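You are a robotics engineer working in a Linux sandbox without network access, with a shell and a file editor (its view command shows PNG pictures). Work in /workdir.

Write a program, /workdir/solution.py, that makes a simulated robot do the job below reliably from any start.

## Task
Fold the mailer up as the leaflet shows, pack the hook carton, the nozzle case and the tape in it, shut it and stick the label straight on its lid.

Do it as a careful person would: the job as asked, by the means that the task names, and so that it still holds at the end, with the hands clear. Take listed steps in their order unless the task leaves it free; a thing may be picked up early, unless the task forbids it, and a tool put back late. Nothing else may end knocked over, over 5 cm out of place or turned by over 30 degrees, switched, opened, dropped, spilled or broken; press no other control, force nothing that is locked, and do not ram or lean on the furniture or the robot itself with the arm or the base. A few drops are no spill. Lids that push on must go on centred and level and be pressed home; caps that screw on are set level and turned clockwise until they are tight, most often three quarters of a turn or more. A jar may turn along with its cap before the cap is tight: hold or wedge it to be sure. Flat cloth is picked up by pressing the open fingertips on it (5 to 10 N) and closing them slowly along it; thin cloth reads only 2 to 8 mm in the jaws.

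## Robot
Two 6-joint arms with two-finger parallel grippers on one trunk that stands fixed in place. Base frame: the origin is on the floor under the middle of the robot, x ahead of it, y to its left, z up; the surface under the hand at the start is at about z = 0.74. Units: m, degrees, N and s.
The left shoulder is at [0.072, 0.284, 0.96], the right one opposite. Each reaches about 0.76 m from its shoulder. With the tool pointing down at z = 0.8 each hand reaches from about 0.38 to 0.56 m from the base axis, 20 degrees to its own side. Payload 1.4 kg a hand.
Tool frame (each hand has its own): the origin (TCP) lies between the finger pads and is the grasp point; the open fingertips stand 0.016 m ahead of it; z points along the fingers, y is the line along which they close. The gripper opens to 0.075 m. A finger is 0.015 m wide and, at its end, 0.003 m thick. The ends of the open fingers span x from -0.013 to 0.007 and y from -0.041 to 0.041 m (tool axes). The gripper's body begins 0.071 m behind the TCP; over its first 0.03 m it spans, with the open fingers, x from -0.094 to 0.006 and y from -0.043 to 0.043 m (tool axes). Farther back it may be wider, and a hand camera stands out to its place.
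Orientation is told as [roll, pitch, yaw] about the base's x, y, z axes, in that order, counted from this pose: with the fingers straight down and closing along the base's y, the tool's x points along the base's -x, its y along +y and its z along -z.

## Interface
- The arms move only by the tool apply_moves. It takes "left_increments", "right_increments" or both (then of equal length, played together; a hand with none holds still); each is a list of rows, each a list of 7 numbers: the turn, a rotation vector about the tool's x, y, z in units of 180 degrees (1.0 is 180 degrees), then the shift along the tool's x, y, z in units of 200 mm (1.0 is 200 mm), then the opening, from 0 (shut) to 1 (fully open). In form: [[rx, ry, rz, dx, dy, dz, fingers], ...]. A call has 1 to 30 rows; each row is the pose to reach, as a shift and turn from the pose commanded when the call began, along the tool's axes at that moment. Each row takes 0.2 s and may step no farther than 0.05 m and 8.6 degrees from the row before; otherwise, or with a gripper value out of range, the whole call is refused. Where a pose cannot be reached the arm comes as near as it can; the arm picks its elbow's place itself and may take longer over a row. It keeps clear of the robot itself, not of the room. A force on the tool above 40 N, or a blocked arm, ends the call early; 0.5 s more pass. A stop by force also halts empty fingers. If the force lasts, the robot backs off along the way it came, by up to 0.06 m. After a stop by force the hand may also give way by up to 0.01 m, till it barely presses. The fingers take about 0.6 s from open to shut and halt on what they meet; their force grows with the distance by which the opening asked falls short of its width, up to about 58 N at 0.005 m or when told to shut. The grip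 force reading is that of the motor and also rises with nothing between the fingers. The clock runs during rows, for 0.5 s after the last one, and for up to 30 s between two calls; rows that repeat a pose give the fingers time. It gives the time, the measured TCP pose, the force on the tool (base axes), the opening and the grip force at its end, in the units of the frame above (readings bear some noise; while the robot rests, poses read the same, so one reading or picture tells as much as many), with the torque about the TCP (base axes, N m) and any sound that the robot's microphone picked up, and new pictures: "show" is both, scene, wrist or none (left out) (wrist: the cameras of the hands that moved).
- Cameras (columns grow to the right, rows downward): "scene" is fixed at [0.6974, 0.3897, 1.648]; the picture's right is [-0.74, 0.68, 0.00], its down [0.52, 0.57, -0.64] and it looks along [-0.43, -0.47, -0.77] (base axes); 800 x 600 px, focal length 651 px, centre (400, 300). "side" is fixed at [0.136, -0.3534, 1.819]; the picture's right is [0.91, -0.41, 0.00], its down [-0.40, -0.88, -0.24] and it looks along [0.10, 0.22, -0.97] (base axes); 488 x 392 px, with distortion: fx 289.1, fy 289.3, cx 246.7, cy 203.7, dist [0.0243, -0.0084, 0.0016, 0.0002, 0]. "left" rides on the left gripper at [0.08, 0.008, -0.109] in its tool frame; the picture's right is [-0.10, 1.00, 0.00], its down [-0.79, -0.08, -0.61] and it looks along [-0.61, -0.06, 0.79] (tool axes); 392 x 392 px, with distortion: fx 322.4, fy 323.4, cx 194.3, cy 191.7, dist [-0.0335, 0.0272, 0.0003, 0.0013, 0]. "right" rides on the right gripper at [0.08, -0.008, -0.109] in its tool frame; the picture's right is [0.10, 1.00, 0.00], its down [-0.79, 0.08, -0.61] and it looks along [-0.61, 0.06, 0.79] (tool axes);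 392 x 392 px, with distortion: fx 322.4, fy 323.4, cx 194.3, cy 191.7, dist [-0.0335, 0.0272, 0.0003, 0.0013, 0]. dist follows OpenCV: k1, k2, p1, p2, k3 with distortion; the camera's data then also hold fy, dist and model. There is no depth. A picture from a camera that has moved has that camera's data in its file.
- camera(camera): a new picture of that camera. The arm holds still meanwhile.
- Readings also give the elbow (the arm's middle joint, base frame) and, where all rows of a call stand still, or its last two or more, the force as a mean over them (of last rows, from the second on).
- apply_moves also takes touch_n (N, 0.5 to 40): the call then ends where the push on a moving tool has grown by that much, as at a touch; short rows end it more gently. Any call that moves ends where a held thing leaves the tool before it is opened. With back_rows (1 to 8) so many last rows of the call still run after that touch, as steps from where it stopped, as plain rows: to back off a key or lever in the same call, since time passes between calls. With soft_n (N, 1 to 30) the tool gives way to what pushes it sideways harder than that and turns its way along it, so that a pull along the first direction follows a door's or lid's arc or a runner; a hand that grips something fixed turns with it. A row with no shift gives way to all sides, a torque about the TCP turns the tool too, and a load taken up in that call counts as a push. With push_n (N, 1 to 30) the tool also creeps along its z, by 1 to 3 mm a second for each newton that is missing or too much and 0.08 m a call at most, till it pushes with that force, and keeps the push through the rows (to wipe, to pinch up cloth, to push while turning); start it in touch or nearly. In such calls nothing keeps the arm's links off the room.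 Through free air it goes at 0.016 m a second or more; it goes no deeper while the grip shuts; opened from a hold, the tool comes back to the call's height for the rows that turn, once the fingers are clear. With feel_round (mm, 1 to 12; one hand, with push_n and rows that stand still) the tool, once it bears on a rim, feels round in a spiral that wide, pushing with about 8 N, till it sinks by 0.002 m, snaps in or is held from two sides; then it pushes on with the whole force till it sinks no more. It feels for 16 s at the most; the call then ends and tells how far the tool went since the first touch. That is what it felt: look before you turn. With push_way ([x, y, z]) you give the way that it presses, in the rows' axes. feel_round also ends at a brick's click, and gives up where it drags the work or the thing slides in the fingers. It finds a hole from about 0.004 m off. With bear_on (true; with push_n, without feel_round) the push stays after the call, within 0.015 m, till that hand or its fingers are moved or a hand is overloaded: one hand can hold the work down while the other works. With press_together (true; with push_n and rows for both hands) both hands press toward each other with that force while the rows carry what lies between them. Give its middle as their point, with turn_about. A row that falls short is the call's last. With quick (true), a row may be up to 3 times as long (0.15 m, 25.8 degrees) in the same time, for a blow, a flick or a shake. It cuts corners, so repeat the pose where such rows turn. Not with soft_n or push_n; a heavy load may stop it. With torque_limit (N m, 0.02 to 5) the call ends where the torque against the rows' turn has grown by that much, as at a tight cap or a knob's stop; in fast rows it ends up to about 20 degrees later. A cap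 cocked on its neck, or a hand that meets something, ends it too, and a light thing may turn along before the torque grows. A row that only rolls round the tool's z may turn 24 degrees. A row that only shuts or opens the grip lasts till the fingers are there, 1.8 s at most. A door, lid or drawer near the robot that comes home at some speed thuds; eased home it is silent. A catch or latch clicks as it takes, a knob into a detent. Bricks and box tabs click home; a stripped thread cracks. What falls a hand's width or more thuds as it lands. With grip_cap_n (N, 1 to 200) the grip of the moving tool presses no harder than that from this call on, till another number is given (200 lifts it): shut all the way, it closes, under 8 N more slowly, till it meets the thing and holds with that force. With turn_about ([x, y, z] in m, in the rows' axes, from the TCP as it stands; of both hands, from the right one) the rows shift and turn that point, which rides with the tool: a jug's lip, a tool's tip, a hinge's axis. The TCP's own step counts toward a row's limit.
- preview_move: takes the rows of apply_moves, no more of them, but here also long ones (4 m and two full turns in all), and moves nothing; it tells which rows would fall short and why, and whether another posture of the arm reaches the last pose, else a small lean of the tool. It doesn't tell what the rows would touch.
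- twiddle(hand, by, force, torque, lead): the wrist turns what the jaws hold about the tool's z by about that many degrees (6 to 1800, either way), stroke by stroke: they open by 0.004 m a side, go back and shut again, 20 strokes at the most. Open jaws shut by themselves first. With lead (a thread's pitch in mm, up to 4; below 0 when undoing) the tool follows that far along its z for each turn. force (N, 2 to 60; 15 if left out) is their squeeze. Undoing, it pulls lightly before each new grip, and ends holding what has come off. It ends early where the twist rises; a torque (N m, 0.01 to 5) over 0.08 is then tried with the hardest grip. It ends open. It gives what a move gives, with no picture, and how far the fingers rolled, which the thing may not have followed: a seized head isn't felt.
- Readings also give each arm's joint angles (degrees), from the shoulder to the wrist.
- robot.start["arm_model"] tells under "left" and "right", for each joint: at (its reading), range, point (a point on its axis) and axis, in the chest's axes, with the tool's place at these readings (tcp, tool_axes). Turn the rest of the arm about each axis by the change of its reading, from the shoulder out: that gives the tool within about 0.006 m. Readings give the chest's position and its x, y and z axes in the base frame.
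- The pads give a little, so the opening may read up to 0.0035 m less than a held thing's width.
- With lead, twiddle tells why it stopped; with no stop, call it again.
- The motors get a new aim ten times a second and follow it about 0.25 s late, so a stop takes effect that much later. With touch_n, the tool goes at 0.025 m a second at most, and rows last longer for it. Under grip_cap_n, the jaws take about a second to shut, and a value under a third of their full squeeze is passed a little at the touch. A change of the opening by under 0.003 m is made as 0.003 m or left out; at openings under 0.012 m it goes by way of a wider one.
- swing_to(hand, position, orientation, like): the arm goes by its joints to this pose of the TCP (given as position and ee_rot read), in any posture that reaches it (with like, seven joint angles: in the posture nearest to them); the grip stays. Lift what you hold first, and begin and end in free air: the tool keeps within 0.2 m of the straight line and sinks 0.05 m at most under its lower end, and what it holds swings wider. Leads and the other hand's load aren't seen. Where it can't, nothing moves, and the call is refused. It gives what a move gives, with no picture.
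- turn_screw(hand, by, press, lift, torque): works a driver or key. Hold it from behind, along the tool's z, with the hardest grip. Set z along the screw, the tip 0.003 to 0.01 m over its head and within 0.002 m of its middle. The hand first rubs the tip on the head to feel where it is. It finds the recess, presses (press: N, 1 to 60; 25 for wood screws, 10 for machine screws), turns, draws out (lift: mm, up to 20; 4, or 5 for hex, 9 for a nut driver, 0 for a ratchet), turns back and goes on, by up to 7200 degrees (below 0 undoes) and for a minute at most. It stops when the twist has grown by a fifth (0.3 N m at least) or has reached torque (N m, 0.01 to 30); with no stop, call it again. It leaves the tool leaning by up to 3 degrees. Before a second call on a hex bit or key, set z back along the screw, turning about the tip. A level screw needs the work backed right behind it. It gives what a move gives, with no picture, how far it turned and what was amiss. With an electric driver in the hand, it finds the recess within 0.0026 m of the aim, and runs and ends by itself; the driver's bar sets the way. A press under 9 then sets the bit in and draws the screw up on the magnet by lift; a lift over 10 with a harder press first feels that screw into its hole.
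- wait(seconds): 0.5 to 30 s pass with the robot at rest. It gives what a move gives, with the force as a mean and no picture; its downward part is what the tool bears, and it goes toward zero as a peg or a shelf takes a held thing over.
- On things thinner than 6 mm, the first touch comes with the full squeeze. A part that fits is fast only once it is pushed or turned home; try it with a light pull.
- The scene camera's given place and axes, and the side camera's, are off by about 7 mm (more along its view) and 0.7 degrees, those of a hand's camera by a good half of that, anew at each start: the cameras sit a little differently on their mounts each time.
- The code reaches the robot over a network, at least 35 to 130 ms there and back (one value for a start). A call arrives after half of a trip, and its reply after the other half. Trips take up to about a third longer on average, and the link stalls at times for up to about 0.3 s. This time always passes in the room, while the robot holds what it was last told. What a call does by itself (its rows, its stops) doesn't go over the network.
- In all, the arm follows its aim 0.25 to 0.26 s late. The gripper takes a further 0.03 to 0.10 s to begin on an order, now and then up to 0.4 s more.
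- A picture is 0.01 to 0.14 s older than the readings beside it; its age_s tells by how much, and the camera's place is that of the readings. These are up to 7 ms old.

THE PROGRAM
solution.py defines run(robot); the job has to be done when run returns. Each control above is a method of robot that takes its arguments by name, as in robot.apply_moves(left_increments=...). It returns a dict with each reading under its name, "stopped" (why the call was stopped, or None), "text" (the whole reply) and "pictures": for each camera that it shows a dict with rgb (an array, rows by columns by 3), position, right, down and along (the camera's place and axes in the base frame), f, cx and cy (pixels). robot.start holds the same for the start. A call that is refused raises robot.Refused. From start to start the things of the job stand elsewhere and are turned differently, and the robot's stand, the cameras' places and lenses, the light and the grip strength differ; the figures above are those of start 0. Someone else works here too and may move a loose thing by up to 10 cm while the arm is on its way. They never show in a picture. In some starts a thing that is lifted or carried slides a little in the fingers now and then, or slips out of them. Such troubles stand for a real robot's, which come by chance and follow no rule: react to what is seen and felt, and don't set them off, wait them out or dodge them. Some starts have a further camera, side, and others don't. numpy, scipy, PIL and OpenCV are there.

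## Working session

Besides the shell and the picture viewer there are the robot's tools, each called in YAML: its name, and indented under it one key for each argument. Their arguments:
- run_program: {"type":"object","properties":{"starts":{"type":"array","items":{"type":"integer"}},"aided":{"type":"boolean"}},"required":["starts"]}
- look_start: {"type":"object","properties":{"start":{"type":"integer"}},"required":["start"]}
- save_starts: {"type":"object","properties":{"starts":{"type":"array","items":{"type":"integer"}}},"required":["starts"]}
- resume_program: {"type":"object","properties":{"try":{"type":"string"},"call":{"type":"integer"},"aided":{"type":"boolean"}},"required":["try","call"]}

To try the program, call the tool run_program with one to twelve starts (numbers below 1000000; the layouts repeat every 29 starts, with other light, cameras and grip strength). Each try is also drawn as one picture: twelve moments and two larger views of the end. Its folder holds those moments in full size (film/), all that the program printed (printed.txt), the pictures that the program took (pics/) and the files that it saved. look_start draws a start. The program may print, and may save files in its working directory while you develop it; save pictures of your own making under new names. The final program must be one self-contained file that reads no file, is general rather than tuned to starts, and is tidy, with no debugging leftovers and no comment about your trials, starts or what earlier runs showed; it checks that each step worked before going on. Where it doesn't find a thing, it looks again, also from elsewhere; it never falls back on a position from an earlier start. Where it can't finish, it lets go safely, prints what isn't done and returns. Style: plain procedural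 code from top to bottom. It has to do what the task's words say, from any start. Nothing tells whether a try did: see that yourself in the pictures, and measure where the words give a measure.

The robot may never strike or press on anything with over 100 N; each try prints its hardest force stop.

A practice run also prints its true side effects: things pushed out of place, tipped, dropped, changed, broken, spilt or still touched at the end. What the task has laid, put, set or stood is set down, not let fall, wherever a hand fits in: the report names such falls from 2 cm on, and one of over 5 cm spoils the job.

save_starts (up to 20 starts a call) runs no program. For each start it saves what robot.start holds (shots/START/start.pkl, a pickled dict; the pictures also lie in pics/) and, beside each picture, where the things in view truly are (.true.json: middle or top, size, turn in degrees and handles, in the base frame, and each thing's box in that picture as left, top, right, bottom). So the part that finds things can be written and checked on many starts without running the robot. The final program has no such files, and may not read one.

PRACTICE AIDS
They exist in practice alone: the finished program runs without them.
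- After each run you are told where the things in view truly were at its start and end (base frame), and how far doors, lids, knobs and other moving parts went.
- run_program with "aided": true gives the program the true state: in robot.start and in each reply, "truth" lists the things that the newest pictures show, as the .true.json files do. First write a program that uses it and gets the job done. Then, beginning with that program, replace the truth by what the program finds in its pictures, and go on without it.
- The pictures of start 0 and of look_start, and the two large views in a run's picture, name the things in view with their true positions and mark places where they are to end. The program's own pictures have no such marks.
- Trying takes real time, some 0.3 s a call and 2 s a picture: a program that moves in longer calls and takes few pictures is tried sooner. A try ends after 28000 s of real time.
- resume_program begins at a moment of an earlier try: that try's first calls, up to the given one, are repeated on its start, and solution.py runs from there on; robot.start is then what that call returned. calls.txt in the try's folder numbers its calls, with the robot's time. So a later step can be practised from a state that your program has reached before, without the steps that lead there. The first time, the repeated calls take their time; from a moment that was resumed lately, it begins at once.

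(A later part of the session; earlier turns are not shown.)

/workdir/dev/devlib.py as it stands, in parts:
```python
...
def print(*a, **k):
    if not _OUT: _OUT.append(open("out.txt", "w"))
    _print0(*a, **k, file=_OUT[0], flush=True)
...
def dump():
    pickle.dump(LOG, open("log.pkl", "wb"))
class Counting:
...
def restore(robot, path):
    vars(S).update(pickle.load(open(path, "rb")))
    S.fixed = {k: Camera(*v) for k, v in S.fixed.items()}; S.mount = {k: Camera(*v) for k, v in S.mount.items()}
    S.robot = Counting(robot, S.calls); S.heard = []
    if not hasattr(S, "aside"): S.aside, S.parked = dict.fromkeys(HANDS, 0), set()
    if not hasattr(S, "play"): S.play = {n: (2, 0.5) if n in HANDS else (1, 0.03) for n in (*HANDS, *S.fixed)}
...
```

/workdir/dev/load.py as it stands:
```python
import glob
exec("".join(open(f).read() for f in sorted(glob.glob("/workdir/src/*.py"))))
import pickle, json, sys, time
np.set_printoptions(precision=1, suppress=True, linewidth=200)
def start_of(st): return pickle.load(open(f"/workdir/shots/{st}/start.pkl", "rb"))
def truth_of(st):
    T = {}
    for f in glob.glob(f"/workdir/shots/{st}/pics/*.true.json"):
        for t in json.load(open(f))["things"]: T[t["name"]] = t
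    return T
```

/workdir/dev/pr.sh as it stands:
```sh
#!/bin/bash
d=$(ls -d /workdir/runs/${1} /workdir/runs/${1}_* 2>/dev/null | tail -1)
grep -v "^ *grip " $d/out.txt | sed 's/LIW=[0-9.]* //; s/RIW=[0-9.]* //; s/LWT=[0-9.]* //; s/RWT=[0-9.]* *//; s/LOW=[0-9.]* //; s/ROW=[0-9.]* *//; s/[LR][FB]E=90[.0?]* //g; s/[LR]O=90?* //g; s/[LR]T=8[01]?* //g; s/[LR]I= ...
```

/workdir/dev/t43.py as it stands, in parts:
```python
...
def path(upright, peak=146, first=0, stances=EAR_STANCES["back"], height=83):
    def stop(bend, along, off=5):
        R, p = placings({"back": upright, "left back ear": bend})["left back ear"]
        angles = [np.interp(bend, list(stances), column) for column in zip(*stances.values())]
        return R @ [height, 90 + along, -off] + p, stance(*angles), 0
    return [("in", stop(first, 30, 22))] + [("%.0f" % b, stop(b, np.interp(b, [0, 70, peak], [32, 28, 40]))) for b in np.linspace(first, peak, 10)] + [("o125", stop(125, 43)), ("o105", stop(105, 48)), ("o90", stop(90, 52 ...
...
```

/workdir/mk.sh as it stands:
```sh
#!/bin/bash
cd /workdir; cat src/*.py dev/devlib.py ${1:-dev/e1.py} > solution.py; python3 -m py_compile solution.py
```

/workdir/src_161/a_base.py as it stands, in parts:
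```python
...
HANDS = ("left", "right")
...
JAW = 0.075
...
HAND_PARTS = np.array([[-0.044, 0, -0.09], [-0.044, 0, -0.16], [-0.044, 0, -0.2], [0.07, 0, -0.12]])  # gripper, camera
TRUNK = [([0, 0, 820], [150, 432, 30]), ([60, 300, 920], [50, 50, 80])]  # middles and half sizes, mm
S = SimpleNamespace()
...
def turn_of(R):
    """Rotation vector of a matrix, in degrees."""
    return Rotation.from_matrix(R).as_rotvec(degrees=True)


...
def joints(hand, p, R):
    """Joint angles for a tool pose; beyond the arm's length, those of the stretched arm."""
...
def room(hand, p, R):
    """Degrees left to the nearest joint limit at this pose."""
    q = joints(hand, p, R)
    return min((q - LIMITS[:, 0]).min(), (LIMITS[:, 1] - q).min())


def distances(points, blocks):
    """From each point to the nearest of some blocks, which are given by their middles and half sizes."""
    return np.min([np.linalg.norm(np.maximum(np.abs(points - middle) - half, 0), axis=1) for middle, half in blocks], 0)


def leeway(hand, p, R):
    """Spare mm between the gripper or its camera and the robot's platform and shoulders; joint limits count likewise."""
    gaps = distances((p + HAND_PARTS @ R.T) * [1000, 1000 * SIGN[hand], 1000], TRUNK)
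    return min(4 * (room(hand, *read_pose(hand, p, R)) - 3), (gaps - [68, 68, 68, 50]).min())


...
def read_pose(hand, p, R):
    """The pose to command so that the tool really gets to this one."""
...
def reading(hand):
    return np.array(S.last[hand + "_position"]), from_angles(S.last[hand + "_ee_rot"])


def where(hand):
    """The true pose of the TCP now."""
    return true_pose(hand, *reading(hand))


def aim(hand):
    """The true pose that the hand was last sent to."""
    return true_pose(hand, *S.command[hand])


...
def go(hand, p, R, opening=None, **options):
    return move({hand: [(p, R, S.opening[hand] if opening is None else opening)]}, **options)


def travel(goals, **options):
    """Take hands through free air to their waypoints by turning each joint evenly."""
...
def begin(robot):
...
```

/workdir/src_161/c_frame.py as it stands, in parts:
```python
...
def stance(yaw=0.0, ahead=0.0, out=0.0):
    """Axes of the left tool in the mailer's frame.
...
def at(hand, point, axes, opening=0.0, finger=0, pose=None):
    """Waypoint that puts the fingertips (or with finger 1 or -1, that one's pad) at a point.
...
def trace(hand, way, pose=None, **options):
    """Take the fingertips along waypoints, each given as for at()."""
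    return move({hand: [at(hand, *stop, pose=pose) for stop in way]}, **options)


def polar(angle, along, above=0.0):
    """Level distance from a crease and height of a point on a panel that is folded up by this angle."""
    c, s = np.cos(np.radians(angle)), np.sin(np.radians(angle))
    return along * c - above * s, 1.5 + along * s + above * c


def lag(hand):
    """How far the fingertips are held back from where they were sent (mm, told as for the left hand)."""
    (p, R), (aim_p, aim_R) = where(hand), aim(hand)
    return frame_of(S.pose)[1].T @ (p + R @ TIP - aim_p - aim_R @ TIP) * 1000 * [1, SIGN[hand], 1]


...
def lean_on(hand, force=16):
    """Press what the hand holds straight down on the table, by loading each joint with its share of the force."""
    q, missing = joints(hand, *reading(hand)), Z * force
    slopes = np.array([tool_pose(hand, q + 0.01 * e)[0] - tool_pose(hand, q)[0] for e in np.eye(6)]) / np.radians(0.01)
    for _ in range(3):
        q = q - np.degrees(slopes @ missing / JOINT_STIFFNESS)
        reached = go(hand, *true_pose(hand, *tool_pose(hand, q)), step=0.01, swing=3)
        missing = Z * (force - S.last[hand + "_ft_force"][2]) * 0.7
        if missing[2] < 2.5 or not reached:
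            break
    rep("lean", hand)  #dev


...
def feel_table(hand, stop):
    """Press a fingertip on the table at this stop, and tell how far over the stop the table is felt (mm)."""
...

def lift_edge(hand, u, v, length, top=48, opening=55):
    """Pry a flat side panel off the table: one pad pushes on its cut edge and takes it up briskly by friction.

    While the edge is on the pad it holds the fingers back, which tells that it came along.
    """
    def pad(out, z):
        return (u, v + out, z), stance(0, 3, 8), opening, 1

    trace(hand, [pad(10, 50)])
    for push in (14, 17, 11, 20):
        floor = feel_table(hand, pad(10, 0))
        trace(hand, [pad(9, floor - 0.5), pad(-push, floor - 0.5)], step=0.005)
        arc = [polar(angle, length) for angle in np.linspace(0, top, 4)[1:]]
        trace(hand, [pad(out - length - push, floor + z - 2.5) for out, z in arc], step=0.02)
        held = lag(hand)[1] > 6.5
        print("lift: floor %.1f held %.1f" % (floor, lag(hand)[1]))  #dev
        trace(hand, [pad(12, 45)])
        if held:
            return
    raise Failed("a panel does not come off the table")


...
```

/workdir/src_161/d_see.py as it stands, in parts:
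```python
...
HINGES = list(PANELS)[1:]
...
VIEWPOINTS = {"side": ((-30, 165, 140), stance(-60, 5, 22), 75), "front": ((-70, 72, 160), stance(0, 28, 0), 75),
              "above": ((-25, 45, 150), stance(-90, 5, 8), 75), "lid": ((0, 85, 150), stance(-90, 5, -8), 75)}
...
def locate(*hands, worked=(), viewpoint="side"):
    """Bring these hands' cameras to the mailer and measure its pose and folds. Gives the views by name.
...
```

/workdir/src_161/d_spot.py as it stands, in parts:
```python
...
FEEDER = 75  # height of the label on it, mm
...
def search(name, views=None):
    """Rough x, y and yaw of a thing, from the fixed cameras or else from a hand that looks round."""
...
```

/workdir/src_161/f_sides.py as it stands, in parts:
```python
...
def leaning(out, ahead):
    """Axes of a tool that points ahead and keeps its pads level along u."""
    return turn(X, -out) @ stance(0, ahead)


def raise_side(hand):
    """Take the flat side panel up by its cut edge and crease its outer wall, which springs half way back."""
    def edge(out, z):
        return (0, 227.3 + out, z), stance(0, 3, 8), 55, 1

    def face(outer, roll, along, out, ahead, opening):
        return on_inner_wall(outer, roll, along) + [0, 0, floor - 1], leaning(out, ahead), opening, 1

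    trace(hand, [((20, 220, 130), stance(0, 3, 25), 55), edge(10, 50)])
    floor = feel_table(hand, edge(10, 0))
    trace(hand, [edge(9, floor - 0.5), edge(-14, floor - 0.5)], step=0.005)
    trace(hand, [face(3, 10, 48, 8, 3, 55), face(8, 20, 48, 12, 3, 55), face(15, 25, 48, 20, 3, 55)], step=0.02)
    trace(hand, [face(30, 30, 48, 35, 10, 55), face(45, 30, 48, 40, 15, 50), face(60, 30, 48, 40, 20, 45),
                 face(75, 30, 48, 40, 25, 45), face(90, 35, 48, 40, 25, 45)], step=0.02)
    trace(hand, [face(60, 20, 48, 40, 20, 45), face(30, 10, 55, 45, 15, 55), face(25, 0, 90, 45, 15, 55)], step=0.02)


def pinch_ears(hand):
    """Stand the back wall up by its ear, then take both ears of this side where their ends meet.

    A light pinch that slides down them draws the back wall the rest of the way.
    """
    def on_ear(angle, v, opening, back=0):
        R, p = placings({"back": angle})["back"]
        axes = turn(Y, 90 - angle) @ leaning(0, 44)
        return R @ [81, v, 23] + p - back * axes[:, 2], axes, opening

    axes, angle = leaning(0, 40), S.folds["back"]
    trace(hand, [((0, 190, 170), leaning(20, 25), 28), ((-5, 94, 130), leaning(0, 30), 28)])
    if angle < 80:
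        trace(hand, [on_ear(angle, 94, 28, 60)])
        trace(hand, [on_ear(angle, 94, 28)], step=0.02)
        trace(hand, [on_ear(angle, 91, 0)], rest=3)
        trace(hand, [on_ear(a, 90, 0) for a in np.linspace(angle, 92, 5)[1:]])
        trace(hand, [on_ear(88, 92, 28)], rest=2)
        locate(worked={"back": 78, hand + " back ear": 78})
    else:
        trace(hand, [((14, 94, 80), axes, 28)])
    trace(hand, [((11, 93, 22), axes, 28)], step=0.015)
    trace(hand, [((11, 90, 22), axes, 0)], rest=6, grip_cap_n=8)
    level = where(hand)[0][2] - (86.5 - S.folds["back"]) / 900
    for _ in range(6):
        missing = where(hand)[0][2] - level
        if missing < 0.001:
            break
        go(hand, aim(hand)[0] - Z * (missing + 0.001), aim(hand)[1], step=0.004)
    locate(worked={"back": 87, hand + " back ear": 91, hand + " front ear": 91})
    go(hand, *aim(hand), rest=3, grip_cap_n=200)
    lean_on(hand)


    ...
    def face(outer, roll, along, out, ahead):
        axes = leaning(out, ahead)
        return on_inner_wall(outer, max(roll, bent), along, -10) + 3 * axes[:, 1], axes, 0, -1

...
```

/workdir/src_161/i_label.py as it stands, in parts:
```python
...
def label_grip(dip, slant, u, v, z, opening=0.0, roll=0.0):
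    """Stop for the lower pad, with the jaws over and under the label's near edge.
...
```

```bash
cd /workdir && python3 - <<'E'
import sys; sys.path.insert(0,'dev'); from sub import sub
sub('c_frame.py','''def lift_edge(hand, u, v, length, top=48, opening=55):
    """Pry a flat side panel off the table: one pad pushes on its cut edge and takes it up briskly by friction.

    While the edge is on the pad it holds the fingers back, which tells that it came along.
    """
    def pad(out, z):
        return (u, v + out, z), stance(0, 3, 8), opening, 1

    trace(hand, [pad(10, 50)])
    for push in (14, 17, 11, 20):
        floor = feel_table(hand, pad(10, 0))
        trace(hand, [pad(9, floor - 0.5), pad(-push, floor - 0.5)], step=0.005)
        arc = [polar(angle, length) for angle in np.linspace(0, top, 4)[1:]]
        trace(hand, [pad(out - length - push, floor + z - 2.5) for out, z in arc], step=0.02)
        held = lag(hand)[1] > 6.5
        print("lift: floor %.1f held %.1f" % (floor, lag(hand)[1]))  #dev
        trace(hand, [pad(12, 45)])
''','''def outer_pad(u, v, z):
    return (u, v, z), stance(0, 3, 8), 55, 1


def push_on_edge(hand, u, v, push):
    """Slide the outer pad along the table against a flat panel's cut edge. Tells where the table is felt (mm).

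    A pad that sticks on the table is eased off it till it slides.
    """
    floor = feel_table(hand, outer_pad(u, v + 10, 0))
    trace(hand, [outer_pad(u, v + 9, floor - 0.5), outer_pad(u, v - push, floor - 0.5)], step=0.005)
    for rise in (0.7, 1.9, 3.1, 4.3):
        print("  gap %.1f F %.1f" % (lag(hand)[1] - push, S.last[hand + "_ft_force"][2]), end="")  #dev
        if lag(hand)[1] < push + 4:
            break
        trace(hand, [outer_pad(u, v - push, floor + rise)])
    print()  #dev
    return floor


def lift_edge(hand, u, v, length):
    """Pry a flat side panel off the table: one pad pushes on its cut edge and takes it up briskly by friction.

    While the edge is on the pad it holds the fingers back, which tells that it came along.
    """
    trace(hand, [outer_pad(u, v + 10, 50)])
    for push in (14, 17, 11, 20):
        floor = push_on_edge(hand, u, v, push)
        arc = [polar(angle, length) for angle in (16, 32, 48)]
        trace(hand, [outer_pad(u, v + out - length - push, floor + z - 2.5) for out, z in arc], step=0.02)
        held = lag(hand)[1] > 6.5
        print("lift: floor %.1f held %.1f" % (floor, lag(hand)[1]))  #dev
        trace(hand, [outer_pad(u, v + 12, 45)])
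''')
sub('f_sides.py','''def raise_side(hand):
    """Take the flat side panel up by its cut edge and crease its outer wall, which springs half way back."""
    def edge(out, z):
        return (0, 227.3 + out, z), stance(0, 3, 8), 55, 1

''','''def raise_side(hand, push):
    """Take the flat side panel up by its cut edge and crease its outer wall, which springs half way back."""
''')
sub('f_sides.py','''55), edge(10, 50)])
    floor = feel_table(hand, edge(10, 0))
    trace(hand, [edge(9, floor - 0.5), edge(-14, floor - 0.5)], step=0.005)
''','''55), outer_pad(0, 237.3, 50)])
    floor = push_on_edge(hand, 0, 227.3, push)
''')
sub('f_sides.py','''    for _ in range(3):
        raise_side(hand)
''','''    for push in (14, 18, 11, 21):
        raise_side(hand, push)
''')
sub('f_sides.py','''def pinch_ears(hand):
    """Stand the back wall up by its ear, then take both ears of this side where their ends meet.

    A light pinch that slides down them draws the back wall the rest of the way.
    """
''','''def draw_back_wall(hand, angle):
    """Pinch both ears of a side lightly where their ends meet, and slide down till the back wall has this angle."""
    trace(hand, [((11, 93, 22), leaning(0, 40), 28)], step=0.015)
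    trace(hand, [((11, 90, 22), leaning(0, 40), 0)], rest=6, grip_cap_n=8)
    level = where(hand)[0][2] - (angle - S.folds["back"]) / 900
    for _ in range(6):
        missing = where(hand)[0][2] - level
        if missing < 0.001:
            break
        go(hand, aim(hand)[0] - Z * (missing + 0.001), aim(hand)[1], step=0.004)
    print("drawn, missing %.1f" % (1000 * (where(hand)[0][2] - level)))  #dev
    locate(worked={"back": 87, hand + " back ear": 91, hand + " front ear": 91})


def pinch_ears(hand):
    """Stand the back wall up by its ear, and hold it and the front wall by both ears of this side.

    The back wall must not lean inward, or the side wall will not go down beside it.
    """
''')
sub('f_sides.py','''    trace(hand, [((11, 93, 22), axes, 28)], step=0.015)
    trace(hand, [((11, 90, 22), axes, 0)], rest=6, grip_cap_n=8)
    level = where(hand)[0][2] - (86.5 - S.folds["back"]) / 900
    for _ in range(6):
        missing = where(hand)[0][2] - level
        if missing < 0.001:
            break
        go(hand, aim(hand)[0] - Z * (missing + 0.001), aim(hand)[1], step=0.004)
    locate(worked={"back": 87, hand + " back ear": 91, hand + " front ear": 91})
    go(hand''','''    draw_back_wall(hand, 86.5)
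    for angle in (84, 81):
        if S.folds["back"] > 89.8:
            trace(hand, [((11, 93, 22), axes, 28)], rest=3, grip_cap_n=200)
            locate(worked={"back": 79, hand + " back ear": 80, hand + " front ear": 80})
            draw_back_wall(hand, angle)
    go(hand''')
E
cat > dev/e7.py <<'E'
def run(robot):
    restore(robot, "/workdir/runs/162_start202/ck_1.pkl"); S.robot.n = 295
    e = [e for e in pickle.load(open("/workdir/runs/162_start202/log.pkl", "rb")) if e["tag"] == "prepare_side:7"][-1]
    S.last = robot.start if "left_position" in robot.start else robot.wait(seconds=0.5)
    S.pose = e["pose"]; p, R, op = at("left", *VIEWPOINTS["side"]); S.parked = set()
    S.command = {"left": read_pose("left", p, R), "right": reading("right")}; S.opening = {"left": op, "right": 0}
    st = e["fit"]; S.pose, S.folds, S.locked = np.r_[st[:2] / 1000, st[5]], dict(zip(HINGES, st[6:])), e["locked"]
    hand = "left"
    try:
        for push in (14, 18, 11, 21):
            raise_side(hand, push)
            locate(hand, worked={hand + " outer": 43, hand + " top": 6})
            if S.folds[hand + " outer"] > 25: break
    finally: dump()
E
./mk.sh dev/e7.py
```

```text
(no output)
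```

resume_program:
  try: "162_start202"
  call: 295
  aided: true

```text
start 202: the program ran to its end; ended at 434 s after 30 calls; force stops 0; side effects: order box front is still touched; picture: runs/164_start202/film.png
truly, at the start (base frame, m): mailer middle [0.33, 0.002, 0.741], turned -86.0 degrees; hook carton middle [0.574, -0.285, 0.752], turned -83.0 degrees; mailer inside top [0.334, 0.002, 0.743], turned -86.0 degrees; nozzle case middle [0.494, -0.289, 0.752], turned -93.0 degrees; tape middle [0.414, -0.293, 0.752], turned 93.0 degrees; label middle [0.349, 0.374, 0.815], turned -88.0 degrees; mailer left outer wall middle [0.321, 0.127, 0.741], turned to -0.0 degrees (shut 90.0, open 0.0); mailer left wall top middle [0.319, 0.163, 0.741], turned to 0.0 degrees (shut 90.0, open 0.0); mailer left front ear middle [0.237, 0.109, 0.741], turned to -0.0 degrees (shut 90.0, open 0.0); mailer left back ear middle [0.407, 0.121, 0.741], turned to 0.0 degrees (shut 90.0, open 0.0); mailer left inner wall middle [0.316, 0.198, 0.741], turned to 0.0 degrees (shut 90.0, open 0.0); mailer front wall middle [0.244, -0.004, 0.741], turned to 0.0 degrees (shut 90.0, open 0.0); mailer back wall middle [0.416, 0.007, 0.741], turned to -0.0 degrees (shut 90.0, open 0.0); mailer left lid wing middle [0.494, 0.119, 0.741], turned to 0.0 degrees (shut 90.0, open 0.0); mailer lid middle [0.501, 0.013, 0.741], turned to -0.0 degrees (shut 90.0, open 0.0); mailer right outer wall middle [0.338, -0.124, 0.741], turned to -0.0 degrees (shut 90.0, open 0.0)
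truly, at the end (base frame, m): mailer middle [0.405, -0.053, 0.742], turned -90.0 degrees; hook carton middle [0.574, -0.285, 0.752], turned -83.0 degrees; mailer inside top [0.409, -0.053, 0.743], turned -90.0 degrees; nozzle case middle [0.494, -0.289, 0.752], turned -93.0 degrees; tape middle [0.414, -0.293, 0.752], turned 93.0 degrees; label middle [0.349, 0.374, 0.815], turned -88.0 degrees; mailer right front ear middle [0.37, -0.147, 0.776], turned to 80.0 degrees (shut 90.0, open 0.0); mailer front wall middle [0.346, -0.053, 0.773], turned to 81.3 degrees (shut 90.0, open 0.0); mailer left inner wall middle [0.404, 0.113, 0.814], turned to 6.9 degrees (shut 90.0, open 0.0); mailer right outer wall middle [0.406, -0.17, 0.764], turned to 42.5 degrees (shut 90.0, open 0.0); mailer right wall top middle [0.406, -0.197, 0.788], turned to 5.7 degrees (shut 90.0, open 0.0); mailer left wall top middle [0.405, 0.093, 0.785], turned to 10.8 degrees (shut 90.0, open 0.0); mailer right back ear middle [0.452, -0.148, 0.78], turned to 77.6 degrees (shut 90.0, open 0.0); mailer right inner wall middle [0.406, -0.219, 0.815], turned to 1.3 degrees (shut 90.0, open 0.0); mailer left front ear middle [0.369, 0.04, 0.776], turned to 81.2 degrees (shut 90.0, open 0.0); mailer left outer wall middle [0.405, 0.066, 0.762], turned to 39.1 degrees (shut 90.0, open 0.0)
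truly, parts that move: mailer left outer wall turns from 90 (shut) to 0 (open) degrees: -0 at the start, -0 to 90.4 on the way, 39.1 at the end; mailer left wall top turns from 90 (shut) to 0 (open) degrees: 0 at the start, -0.1 to 23.1 on the way, 10.8 at the end; mailer left front ear turns from 90 (shut) to 0 (open) degrees: -0 at the start, -0 to 90.2 on the way, 81.2 at the end; mailer left back ear turns from 90 (shut) to 0 (open) degrees: 0 at the start, 0 to 90.4 on the way, 90.4 at the end; mailer left inner wall turns from 90 (shut) to 0 (open) degrees: 0 at the start, 0 to 14.5 on the way, 6.9 at the end; mailer front wall turns from 90 (shut) to 0 (open) degrees: 0 at the start, 0 to 81.3 on the way, 81.3 at the end; mailer back wall turns from 90 (shut) to 0 (open) degrees: -0 at the start, -0 to 63.8 on the way, 63.8 at the end; mailer left lid wing turns from 90 (shut) to 0 (open) degrees: 0 at the start, 0 to 0 on the way, 0 at the end
```

```bash
cd /workdir; dev/pr.sh 164; cat > dev/t67.py <<'E'
exec(open('dev/load.py').read())
d=pickle.load(open('runs/162_start207/ck_6.pkl','rb')); vars(S).update(d)
place=np.array([0.2845,0.361,11])
print(S.errors['left'])
for dip in (35,45,55,65):
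  for slant in (-40,-20,0,10,20,30,38,45,55,65,75):
    stops = [label_grip(dip, slant, u, v, FEEDER + z, opening, roll) for u, v, z, opening, roll in ((-60, 15, 60, 40, 0), (-62, 44, -8, 42, 0),(-50, 44, -8, 42, 0), (-30, 40, 10, 30, 0), (-30, 20, 135, 0, 24))]
    P=[at("left", *stop, pose=place)[:2] for stop in stops]
    print(dip,slant,[round(leeway("left",*p)) for p in P],[round(room("left",*read_pose("left",*p))) for p in P], np.round(distances((P[1][0] + HAND_PARTS @ P[1][1].T)*1000,TRUNK)), np.round(joints("left",*P[1])))
E
python3 dev/t67.py
```

```text
 gap 9.6 F 11.0 gap 9.4 F 11.9 gap 9.5 F 9.0 gap 2.9 F 3.6
run:11 c311 t414 (397 -50 1) moved 0 0 0 err [-2.2 -0.8 -0.5] tilt 0.5 sh 0.97 LO=2 LT=8/8
 gap 10.5 F 15.0 gap 10.5 F 12.2 gap 1.2 F 6.5
run:11 c325 t434 (397 -50 1) moved 0 -0 0 err [-2. -0.9 -0.5] tilt 0.2 sh 0.97 LO=39/39 LT=16/11 LI=1/7
[-1.2 -0.3  1.3  1.6 -0.7 -0.1  2.7 -0.4  0.7 -0.   0.6 -1.6  0.1 -0.7 -0.3 -0.2  0.1]
35 -40 [-209, -68, -68, -58, -196] [-49, -12, -14, -11, -46] [36.  1.  0. 57.] [ 16. -81. 189.  40. 149. 120.]
35 -20 [-84, -175, -158, -68, -30] [-18, -41, -36, -12, 7] [40.  0.  0. 37.] [ -65. -129.  187.   69.   65.   59.]
35 0 [-38, -33, -33, -22, -8] [6, -1, -2, -2, 11] [35. 60. 54. 21.] [-84. -14. 178.  -7.  39.  29.]
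35 10 [-35, -42, -37, -21, -11] [11, 10, 8, 8, 19] [31. 70. 92.  8.] [-84.   1. 167.   5.  35.  15.]
35 20 [-44, -48, -39, -22, -14] [19, 21, 20, 19, 25] [34. 72. 94.  2.] [-83.  13. 156.  19.  33.   3.]
35 30 [-50, -24, -20, -13, -9] [28, 32, 31, 29, 32] [ 44.  82. 106.  28.] [-81.  25. 145.  34.  33.  -9.]
35 38 [-29, -14, -8, 2, -4] [31, 33, 31, 29, 34] [ 54.  94. 119.  49.] [-78.  33. 136.  46.  34. -17.]
35 45 [-10, -4, 3, 12, 2] [25, 33, 32, 30, 28] [ 64. 105. 132.  58.] [-76.  40. 129.  56.  35. -24.]
35 55 [13, 3, 4, 16, 17] [15, 20, 21, 21, 19] [ 78. 119. 149.  53.] [-73.  49. 119.  68.  37. -32.]
35 65 [6, 6, 8, 17, 28] [5, 9, 8, 7, 10] [ 90. 133. 165.  56.] [-69.  58. 109.  80.  40. -40.]
35 75 [-31, -20, -24, -32, -6] [-5, -2, -3, -5, 1] [102. 146. 178.  67.] [-65.  66. 100.  91.  43. -47.]
45 -40 [-113, -63, -51, -35, -247] [-25, -8, -7, -3, -59] [50. 22.  5. 67.] [  8. -54. 184.  21. 142. 111.]
45 -20 [-51, -68, -68, -65, -2] [6, -8, -8, -5, 19] [52.  2.  0. 54.] [-48. -81. 184.  29.  83.  65.]
45 0 [-29, -21, -20, -7, 10] [11, 2, 2, 4, 21] [47. 65. 59. 39.] [-73. -23. 174.   4.  51.  37.]
45 10 [-16, -26, -24, -6, 11] [16, 11, 11, 12, 25] [42. 90. 97. 27.] [-76.  -6. 165.  10.  45.  25.]
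45 20 [-25, -31, -21, -4, 12] [22, 21, 21, 22, 30] [ 43.  89. 116.  19.] [-77.   7. 155.  21.  42.  14.]
45 30 [-30, -18, -12, 2, 17] [29, 32, 32, 32, 35] [ 50.  94. 122.  34.] [-76.  20. 145.  33.  40.   4.]
45 38 [-20, -9, -2, 10, 21] [34, 38, 37, 36, 32] [ 59. 102. 131.  54.] [-75.  29. 136.  43.  39.  -4.]
45 45 [-4, 0, 8, 19, 25] [27, 36, 37, 35, 27] [ 68. 110. 140.  72.] [-73.  37. 129.  52.  40. -10.]
45 55 [17, 13, 20, 31, 35] [17, 24, 24, 24, 19] [ 81. 122. 154.  69.] [-71.  47. 119.  65.  40. -19.]
45 65 [17, 19, 21, 28, 31] [7, 12, 11, 10, 11] [ 93. 135. 167.  69.] [-68.  57. 109.  77.  42. -27.]
45 75 [-22, -11, -15, -23, -3] [-3, 0, -1, -3, 2] [103. 147. 180.  75.] [-65.  66. 100.  89.  44. -35.]
55 -40 [-59, -35, -23, -8, -196] [-12, -1, 0, 5, -46] [65. 45. 33. 78.] [  3. -38. 177.  18. 137. 107.]
55 -20 [-22, -62, -51, -33, 23] [13, -2, -1, 3, 15] [65. 25.  6. 70.] [-37. -55. 178.  17.  94.  69.]
55 0 [-12, -10, -6, 2, 27] [17, 8, 9, 11, 29] [58. 71. 65. 59.] [-63. -24. 168.  12.  63.  44.]
55 10 [6, -15, -10, 10, 34] [21, 15, 16, 18, 31] [ 53. 101. 103.  49.] [-68.  -9. 161.  16.  55.  33.]
55 20 [-2, -15, -9, 10, 39] [26, 24, 25, 26, 35] [ 53. 103. 135.  42.] [-70.   5. 152.  24.  50.  24.]
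55 30 [-6, -10, -2, 13, 43] [33, 34, 34, 35, 34] [ 58. 105. 137.  50.] [-71.  17. 143.  35.  47.  14.]
55 38 [-1, -2, 6, 19, 46] [34, 41, 42, 42, 29] [ 66. 110. 142.  66.] [-71.  27. 135.  43.  46.   7.]
55 45 [11, 5, 14, 25, 49] [28, 37, 38, 38, 25] [ 73. 115. 148.  82.] [-70.  35. 128.  52.  45.   1.]
55 55 [21, 17, 26, 36, 55] [19, 25, 26, 25, 18] [ 85. 126. 158.  82.] [-69.  46. 119.  64.  44.  -8.]
55 65 [21, 27, 32, 35, 30] [9, 14, 13, 12, 10] [ 95. 138. 169.  80.] [-67.  56. 109.  76.  45. -16.]
55 75 [-15, -5, -9, -16, -2] [-1, 2, 1, -1, 3] [103. 149. 181.  83.] [-64.  66. 100.  87.  46. -24.]
65 -40 [-25, -4, 7, 23, -160] [-3, 7, 9, 14, -37] [79. 71. 64. 88.] [ -0. -26. 169.  22. 134. 104.]
65 -20 [8, -26, -15, 5, 32] [20, 6, 8, 12, 11] [78. 54. 42. 86.] [-31. -38. 170.  18. 101.  72.]
65 0 [12, 2, 8, 26, 45] [23, 14, 16, 19, 35] [70. 86. 77. 81.] [-54. -19. 162.  19.  73.  50.]
65 10 [29, -3, 4, 24, 50] [27, 21, 22, 25, 35] [ 65. 113. 111.  72.] [-60.  -7. 155.  23.  65.  40.]
65 20 [24, -4, 4, 23, 57] [31, 28, 30, 32, 33] [ 64. 114. 146.  66.] [-64.   5. 148.  29.  58.  32.]
65 30 [20, -1, 8, 24, 66] [37, 37, 38, 40, 29] [ 67. 114. 149.  72.] [-66.  17. 140.  38.  54.  23.]
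65 38 [24, 5, 14, 28, 71] [32, 44, 45, 43, 26] [ 73. 117. 151.  84.] [-67.  26. 133.  45.  52.  17.]
65 45 [29, 11, 20, 32, 72] [27, 36, 37, 35, 22] [ 79. 121. 155.  97.] [-67.  34. 126.  53.  50.  11.]
65 55 [24, 21, 30, 40, 52] [18, 26, 26, 24, 16] [ 89. 130. 162.  93.] [-67.  45. 117.  63.  49.   3.]
65 65 [22, 29, 38, 37, 25] [10, 14, 14, 12, 9] [ 97. 141. 172.  90.] [-66.  56. 108.  75.  48.  -5.]
65 75 [-11, 0, -4, -12, -2] [0, 3, 2, 0, 2] [103. 150. 183.  91.] [-64.  66.  99.  86.  48. -13.]
```

```bash
cd /workdir && python3 - <<'E'
import sys; sys.path.insert(0,'dev'); from sub import sub
sub('c_frame.py','''    """Slide the outer pad along the table against a flat panel's cut edge. Tells where the table is felt (mm).

    A pad that sticks on the table is eased off it till it slides.
    """
    floor = feel_table(hand, outer_pad(u, v + 10, 0))
    trace(hand, [outer_pad(u, v + 9, floor - 0.5), outer_pad(u, v - push, floor - 0.5)], step=0.005)
''','''    """Slide the outer pad along the table against a flat panel's cut edge; if it sticks on the table, it is eased off.

    Gives the height at which the table is felt, and the push with what the arm sags outward added to it (mm).
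    """
    floor = feel_table(hand, outer_pad(u, v + 10, 0))
    push += np.clip(lag(hand)[1] - 1, 0, 5)
    trace(hand, [outer_pad(u, v + 9, floor - 0.5), outer_pad(u, v - push, floor - 0.5)], step=0.005)
''')
sub('c_frame.py','''    print()  #dev
    return floor
''','''    print(" push %.1f" % push)  #dev
    return floor, push
''')
sub('c_frame.py','''        floor = push_on_edge(hand, u, v, push)''','''        floor, push = push_on_edge(hand, u, v, push)''')
sub('f_sides.py','''    floor = push_on_edge(hand, 0, 227.3, push)
    trace(hand, [face(3, 10, 48, 8, 3, 55), face(8, 20, 48, 12, 3, 55), face(15, 25, 48, 20, 3, 55)], step=0.02)
    trace(hand, [face(30, 30, 48, 35, 10, 55), face(45, 30, 48, 40, 15, 50), face(60, 30, 48, 40, 20, 45),
''','''    floor, push = push_on_edge(hand, 0, 227.3, push)
    edge = 62 - push
    trace(hand, [face(3, 10, edge, 8, 3, 55), face(8, 20, edge, 12, 3, 55), face(15, 25, edge, 20, 3, 55)], step=0.02)
    trace(hand, [face(30, 30, edge, 35, 10, 55), face(45, 30, 48, 40, 15, 50), face(60, 30, 48, 40, 20, 45),
''')
E
cat > dev/e7.py <<'E'
def run(robot):
    begin(Counting(robot)); S.aside = dict.fromkeys(HANDS, 0)
    place = np.array([0.2845, 0.361, 11])
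    travel({"left": at("left", *label_grip(55, 45, -20, 15, FEEDER + 120, 40), pose=place)})
    def prev(stops):
        p0, R0 = S.command["left"]; rows = []
        for st in stops:
            p, R, op = at("left", *st, pose=place)
            rows.append([*(turn_of(R0.T @ R) / 180), *(R0.T @ (p - p0) / 0.2), op / JAW])
        return S.robot.preview_move(left_increments=rows)
    r = prev([label_grip(55, 45, u, 44, FEEDER - 8, 42) for u in (-20, -40, -60, -80)]); print({k: v for k, v in r.items() if k != "pictures"})
    for dip in (30, 35, 45, 55, 65):
        for slant in (10, 20, 30, 38, 45, 52):
            us = list(range(20, -100, -4)); op = np.interp(dip, [35, 55, 65], [26, 42, 56])
            stops = [label_grip(dip, slant, u, 44, FEEDER - 8, op) for u in us]
            t = prev(stops)["text"]; m = re.search(r"rows? (\d+)", t)
            k = int(m[1]) - 1 if m else -1
            print(dip, slant, us[k], "leeway %.0f" % leeway("left", *at("left", *stops[k], pose=place)[:2]), t[:90].replace("\n", " "))
E
./mk.sh dev/e7.py
```

```text
(no output)
```

run_program:
  starts: [207]
  aided: true

```text
start 207: the program ran to its end; ended at 8 s after 32 calls; force stops 0; side effects: none; picture: runs/165_start207/film.png
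truly, at the start (base frame, m): mailer middle [0.266, -0.078, 0.741], turned -96.0 degrees; hook carton middle [0.383, -0.309, 0.752], turned -15.0 degrees; mailer inside top [0.27, -0.079, 0.743], turned -96.0 degrees; nozzle case middle [0.358, -0.385, 0.752], turned -25.0 degrees; tape middle [0.332, -0.46, 0.752], turned 161.0 degrees; label middle [0.286, 0.362, 0.815], turned -79.0 degrees; mailer left outer wall middle [0.279, 0.047, 0.741], turned to -0.0 degrees (shut 90.0, open 0.0); mailer left wall top middle [0.282, 0.083, 0.741], turned to 0.0 degrees (shut 90.0, open 0.0); mailer left back ear middle [0.362, 0.027, 0.741], turned to 0.0 degrees (shut 90.0, open 0.0); mailer left front ear middle [0.193, 0.043, 0.741], turned to -0.0 degrees (shut 90.0, open 0.0); mailer back wall middle [0.352, -0.087, 0.741], turned to -0.0 degrees (shut 90.0, open 0.0); mailer left inner wall middle [0.286, 0.118, 0.741], turned to 0.0 degrees (shut 90.0, open 0.0); mailer front wall middle [0.18, -0.07, 0.741], turned to 0.0 degrees (shut 90.0, open 0.0); order tray middle [0.358, -0.385, 0.746], turned -19.0 degrees; mailer right inner wall middle [0.247, -0.274, 0.741], turned to 0.0 degrees (shut 90.0, open 0.0); mailer right wall top middle [0.25, -0.239, 0.741], turned to 0.0 degrees (shut 90.0, open 0.0)
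truly, at the end (base frame, m): mailer middle [0.266, -0.078, 0.741], turned -96.0 degrees; hook carton middle [0.383, -0.309, 0.752], turned -15.0 degrees; mailer inside top [0.27, -0.079, 0.743], turned -96.0 degrees; nozzle case middle [0.358, -0.385, 0.752], turned -25.0 degrees; tape middle [0.332, -0.46, 0.752], turned 161.0 degrees; label middle [0.286, 0.362, 0.815], turned -79.0 degrees; label feeder middle [0.323, 0.369, 0.777], turned -79.0 degrees; order tray middle [0.358, -0.385, 0.746], turned -19.0 degrees; mailer right inner wall middle [0.247, -0.274, 0.741], turned to 0.0 degrees (shut 90.0, open 0.0); mailer right wall top middle [0.25, -0.239, 0.741], turned to 0.0 degrees (shut 90.0, open 0.0); mailer right back ear middle [0.34, -0.2, 0.741], turned to 0.0 degrees (shut 90.0, open 0.0); mailer right outer wall middle [0.254, -0.204, 0.741], turned to -0.0 degrees (shut 90.0, open 0.0); mailer right lid wing middle [0.426, -0.201, 0.741], turned to 0.0 degrees (shut 90.0, open 0.0); mailer right front ear middle [0.17, -0.183, 0.741], turned to -0.0 degrees (shut 90.0, open 0.0); mailer left inner wall middle [0.286, 0.118, 0.741], turned to 0.0 degrees (shut 90.0, open 0.0); mailer back wall middle [0.352, -0.087, 0.741], turned to -0.0 degrees (shut 90.0, open 0.0)
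truly, parts that move: mailer left outer wall turns from 90 (shut) to 0 (open) degrees: -0 at the start, -0 to -0 on the way, -0 at the end; mailer left wall top turns from 90 (shut) to 0 (open) degrees: 0 at the start, 0 to 0 on the way, 0 at the end; mailer left back ear turns from 90 (shut) to 0 (open) degrees: 0 at the start, 0 to 0 on the way, 0 at the end; mailer left front ear turns from 90 (shut) to 0 (open) degrees: -0 at the start, -0 to -0 on the way, -0 at the end; mailer back wall turns from 90 (shut) to 0 (open) degrees: -0 at the start, -0 to -0 on the way, -0 at the end; mailer left inner wall turns from 90 (shut) to 0 (open) degrees: 0 at the start, 0 to 0 on the way, 0 at the end; mailer front wall turns from 90 (shut) to 0 (open) degrees: 0 at the start, 0 to 0 on the way, 0 at the end; mailer right inner wall turns from 90 (shut) to 0 (open) degrees: 0 at the start, 0 to 0 on the way, 0 at the end
```

```bash
cd /workdir; head -1 runs/165*/out.txt | cut -c1-900; tail -n +2 runs/165*/out.txt | cut -c1-100
```

```text
{'stopped': None, 'text': "left hand would fall short: row 3, 4 (row 3: the arm would meet the robot's body; short by 0.006 m and 0.0 degrees; no clear posture reaches the last pose from here; it does with the tool turned by [-11.0, 13.0, -24.0] degrees about the base axes)", 'left hand would fall short': "row 3, 4 (row 3: the arm would meet the robot's body; short by 0.006 m and 0.0 degrees; no clear posture reaches the last pose from here; it does with the tool turned by [-11.0, 13.0, -24.0] degrees about the base axes)", 'truth': [{'name': 'mailer', 'centre': [0.266, -0.078, 0.741], 'size': [0.186, 0.108, 0.003], 'yaw': -96.0, 'tilt': 0, 'foot_top_z': [0.74, 0.743]}, {'name': 'hook carton', 'centre': [0.383, -0.309, 0.752], 'size': [0.075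, 0.048, 0.016], 'yaw': -15.0, 'tilt': 0, 'foot_top_z': [0.744, 0.76]}, {'name': 'mailer inside', 'top': [0.27, -0.079, 0.743], 'size': [0.142, 0.081
30 10 0 leeway -22 left hand would fall short: row 6, 7, 8, 9, 10, 11, 12, 13, 14, 15, 16, 17, 18, 1
30 20 -16 leeway -22 left hand would fall short: row 10, 11, 12, 13, 14, 15, 16, 17, 18, 19, 20, 21,
30 30 -24 leeway -13 left hand would fall short: row 12, 13, 14, 15, 16, 17, 18, 19, 20, 21, 22, 23,
30 38 -32 leeway -7 left hand would fall short: row 14, 15, 16, 17, 18, 19, 20, 21, 22, 23, 24, 25, 
30 45 -44 leeway -9 left hand would fall short: row 17, 18, 19, 20, 21, 22, 23, 24, 25, 26, 27, 28, 
30 52 -56 leeway -12 left hand would fall short: row 20, 21, 22, 23, 24, 25, 26, 27, 28, 29, 30 (row
35 10 -16 leeway -28 left hand would fall short: row 10, 11, 12, 13, 14, 15, 16, 17, 18, 19, 20, 21,
35 20 -20 leeway -20 left hand would fall short: row 11, 12, 13, 14, 15, 16, 17, 18, 19, 20, 21, 22,
35 30 -24 leeway -8 left hand would fall short: row 12, 13, 14, 15, 16, 17, 18, 19, 20, 21, 22, 23, 
35 38 -36 leeway -3 left hand would fall short: row 15, 16, 17, 18, 19, 20, 21, 22, 23, 24, 25, 26, 
35 45 -44 leeway 1 left hand would fall short: row 17, 18, 19, 20, 21, 22, 23, 24, 25, 26, 27, 28, 2
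35 52 -56 leeway -3 left hand would fall short: row 20, 21, 22, 23, 24, 25, 26, 27, 28, 29, 30 (row 
45 10 -28 leeway -16 left hand would fall short: row 13, 14, 15, 16, 17, 18, 19, 20, 21, 22, 23, 24,
45 20 -28 leeway -10 left hand would fall short: row 13, 14, 15, 16, 17, 18, 19, 20, 21, 22, 23, 24,
45 30 -32 leeway -2 left hand would fall short: row 14, 15, 16, 17, 18, 19, 20, 21, 22, 23, 24, 25, 
45 38 -40 leeway 3 left hand would fall short: row 16, 17, 18, 19, 20, 21, 22, 23, 24, 25, 26, 27, 2
45 45 -52 leeway 4 left hand would fall short: row 19, 20, 21, 22, 23, 24, 25, 26, 27, 28, 29, 30 (r
45 52 -60 leeway 9 left hand would fall short: row 21, 22, 23, 24, 25, 26, 27, 28, 29, 30 (row 21: t
55 10 -44 leeway -7 left hand would fall short: row 17, 18, 19, 20, 21, 22, 23, 24, 25, 26, 27, 28, 
55 20 -48 leeway -7 left hand would fall short: row 18, 19, 20, 21, 22, 23, 24, 25, 26, 27, 28, 29, 
55 30 -48 leeway -1 left hand would fall short: row 18, 19, 20, 21, 22, 23, 24, 25, 26, 27, 28, 29, 
55 38 -52 leeway 4 left hand would fall short: row 19, 20, 21, 22, 23, 24, 25, 26, 27, 28, 29, 30 (r
55 45 -60 leeway 7 left hand would fall short: row 21, 22, 23, 24, 25, 26, 27, 28, 29, 30 (row 21: t
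55 52 -64 leeway 12 left hand would fall short: row 22, 23, 24, 25, 26, 27, 28, 29, 30 (row 22: the 
65 10 -72 leeway -3 left hand would fall short: row 24, 25, 26, 27, 28, 29, 30 (row 24: the arm woul
65 20 -68 leeway -2 left hand would fall short: row 23, 24, 25, 26, 27, 28, 29, 30 (row 23: the arm 
65 30 -68 leeway 1 left hand would fall short: row 23, 24, 25, 26, 27, 28, 29, 30 (row 23: the arm w
65 38 -68 leeway 6 left hand would fall short: row 23, 24, 25, 26, 27, 28, 29, 30 (row 23: the arm w
65 45 -72 leeway 9 left hand would fall short: row 24, 25, 26, 27, 28, 29, 30 (row 24: the arm would
65 52 -76 leeway 13 left hand would fall short: row 25, 26, 27, 28, 29, 30 (row 25: the arm would me
```

```bash
cd /workdir && cat > dev/t68.py <<'E'
exec(open('dev/load.py').read())
class R0: pass
r=R0(); r.start=start_of(4); begin(r)
place=np.array([0.2845,0.361,11]); P=[]
for l in open(glob.glob('runs/165*/out.txt')[0]).readlines()[1:]:
    dip,slant,u=map(int,l.split()[:3]); op = np.interp(dip, [35, 55, 65], [26, 42, 56])
    P.append(at("left",*label_grip(dip, slant, u+2, 44, FEEDER - 8, op),pose=place)[:2])
def res(x):
    pts=np.array([[x[0],x[1],x[2]],[x[0],-x[1],x[2]]])/1000
    return np.array([distances((p+pts@R.T)*1000,TRUNK).min()-x[3] for p,R in P])
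for x0 in ([-85,30,-90,20],[-70,0,-100,50]):
    f=least_squares(res,x0,loss='soft_l1'); print(f.x,f.fun)
f=least_squares(lambda x:res([x[0],0,x[1],x[2]]),[-70,-100,50],loss='soft_l1'); print(f.x,f.fun)
E
python3 dev/t68.py; grep -n "HAND_PARTS\|leeway(" src/*.py
```

```text
[-16.7  22.8 -67.1  37.6] [12.7  0.  -0.8  0.5 -1.2 -1.4 -0.1 -1.3  1.5 -1.5  0.1 -0.6 -0.7  0.5  2.1  1.9 -1.   0.7  1.4 -3.7 -1.8  0.1 -0.2  3.6  1.  -0.6 -2.6 -0.2  0.9  3.5]
[-16.7 -22.8 -67.1  37.6] [12.7  0.  -0.8  0.5 -1.2 -1.4 -0.1 -1.3  1.5 -1.5  0.1 -0.6 -0.7  0.5  2.1  1.9 -1.   0.7  1.4 -3.7 -1.8  0.1 -0.2  3.6  1.  -0.6 -2.6 -0.2  0.9  3.5]
[-26.3 -57.3  60.5] [ 9.1 -1.4 -0.6  0.2 -3.1 -5.8 -2.2 -1.6  2.7 -0.9 -0.7 -3.9 -0.   2.7  5.1  4.2 -0.4 -0.8  0.9 -2.3  1.7  3.1  1.1  3.3 -4.8 -3.1 -1.5  1.8  2.3  3.2]
src/a_base.py:29:HAND_PARTS = np.array([[-0.044, 0, -0.09], [-0.044, 0, -0.16], [-0.044, 0, -0.2], [0.07, 0, -0.12]])  # gripper, camera
src/a_base.py:109:def leeway(hand, p, R):
src/a_base.py:111:    gaps = distances((p + HAND_PARTS @ R.T) * [1000, 1000 * SIGN[hand], 1000], TRUNK)
src/g_pack.py:16:def grasp_leeway(grasp):
src/g_pack.py:19:    least = min(leeway("right", *pose) for pose in poses)
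src/g_pack.py:22:    gaps = [distances((p + HAND_PARTS @ R.T - origin) @ axes * 1000, OPEN_MAILER) for p, R in poses]
src/g_pack.py:46:    return within_reach(((grasp_leeway(grasp), grasp) for grasp in grasps), name)
src/i_label.py:30:            least = min(leeway("left", *at("left", *stop, pose=place)[:2]) for stop in stops)
```

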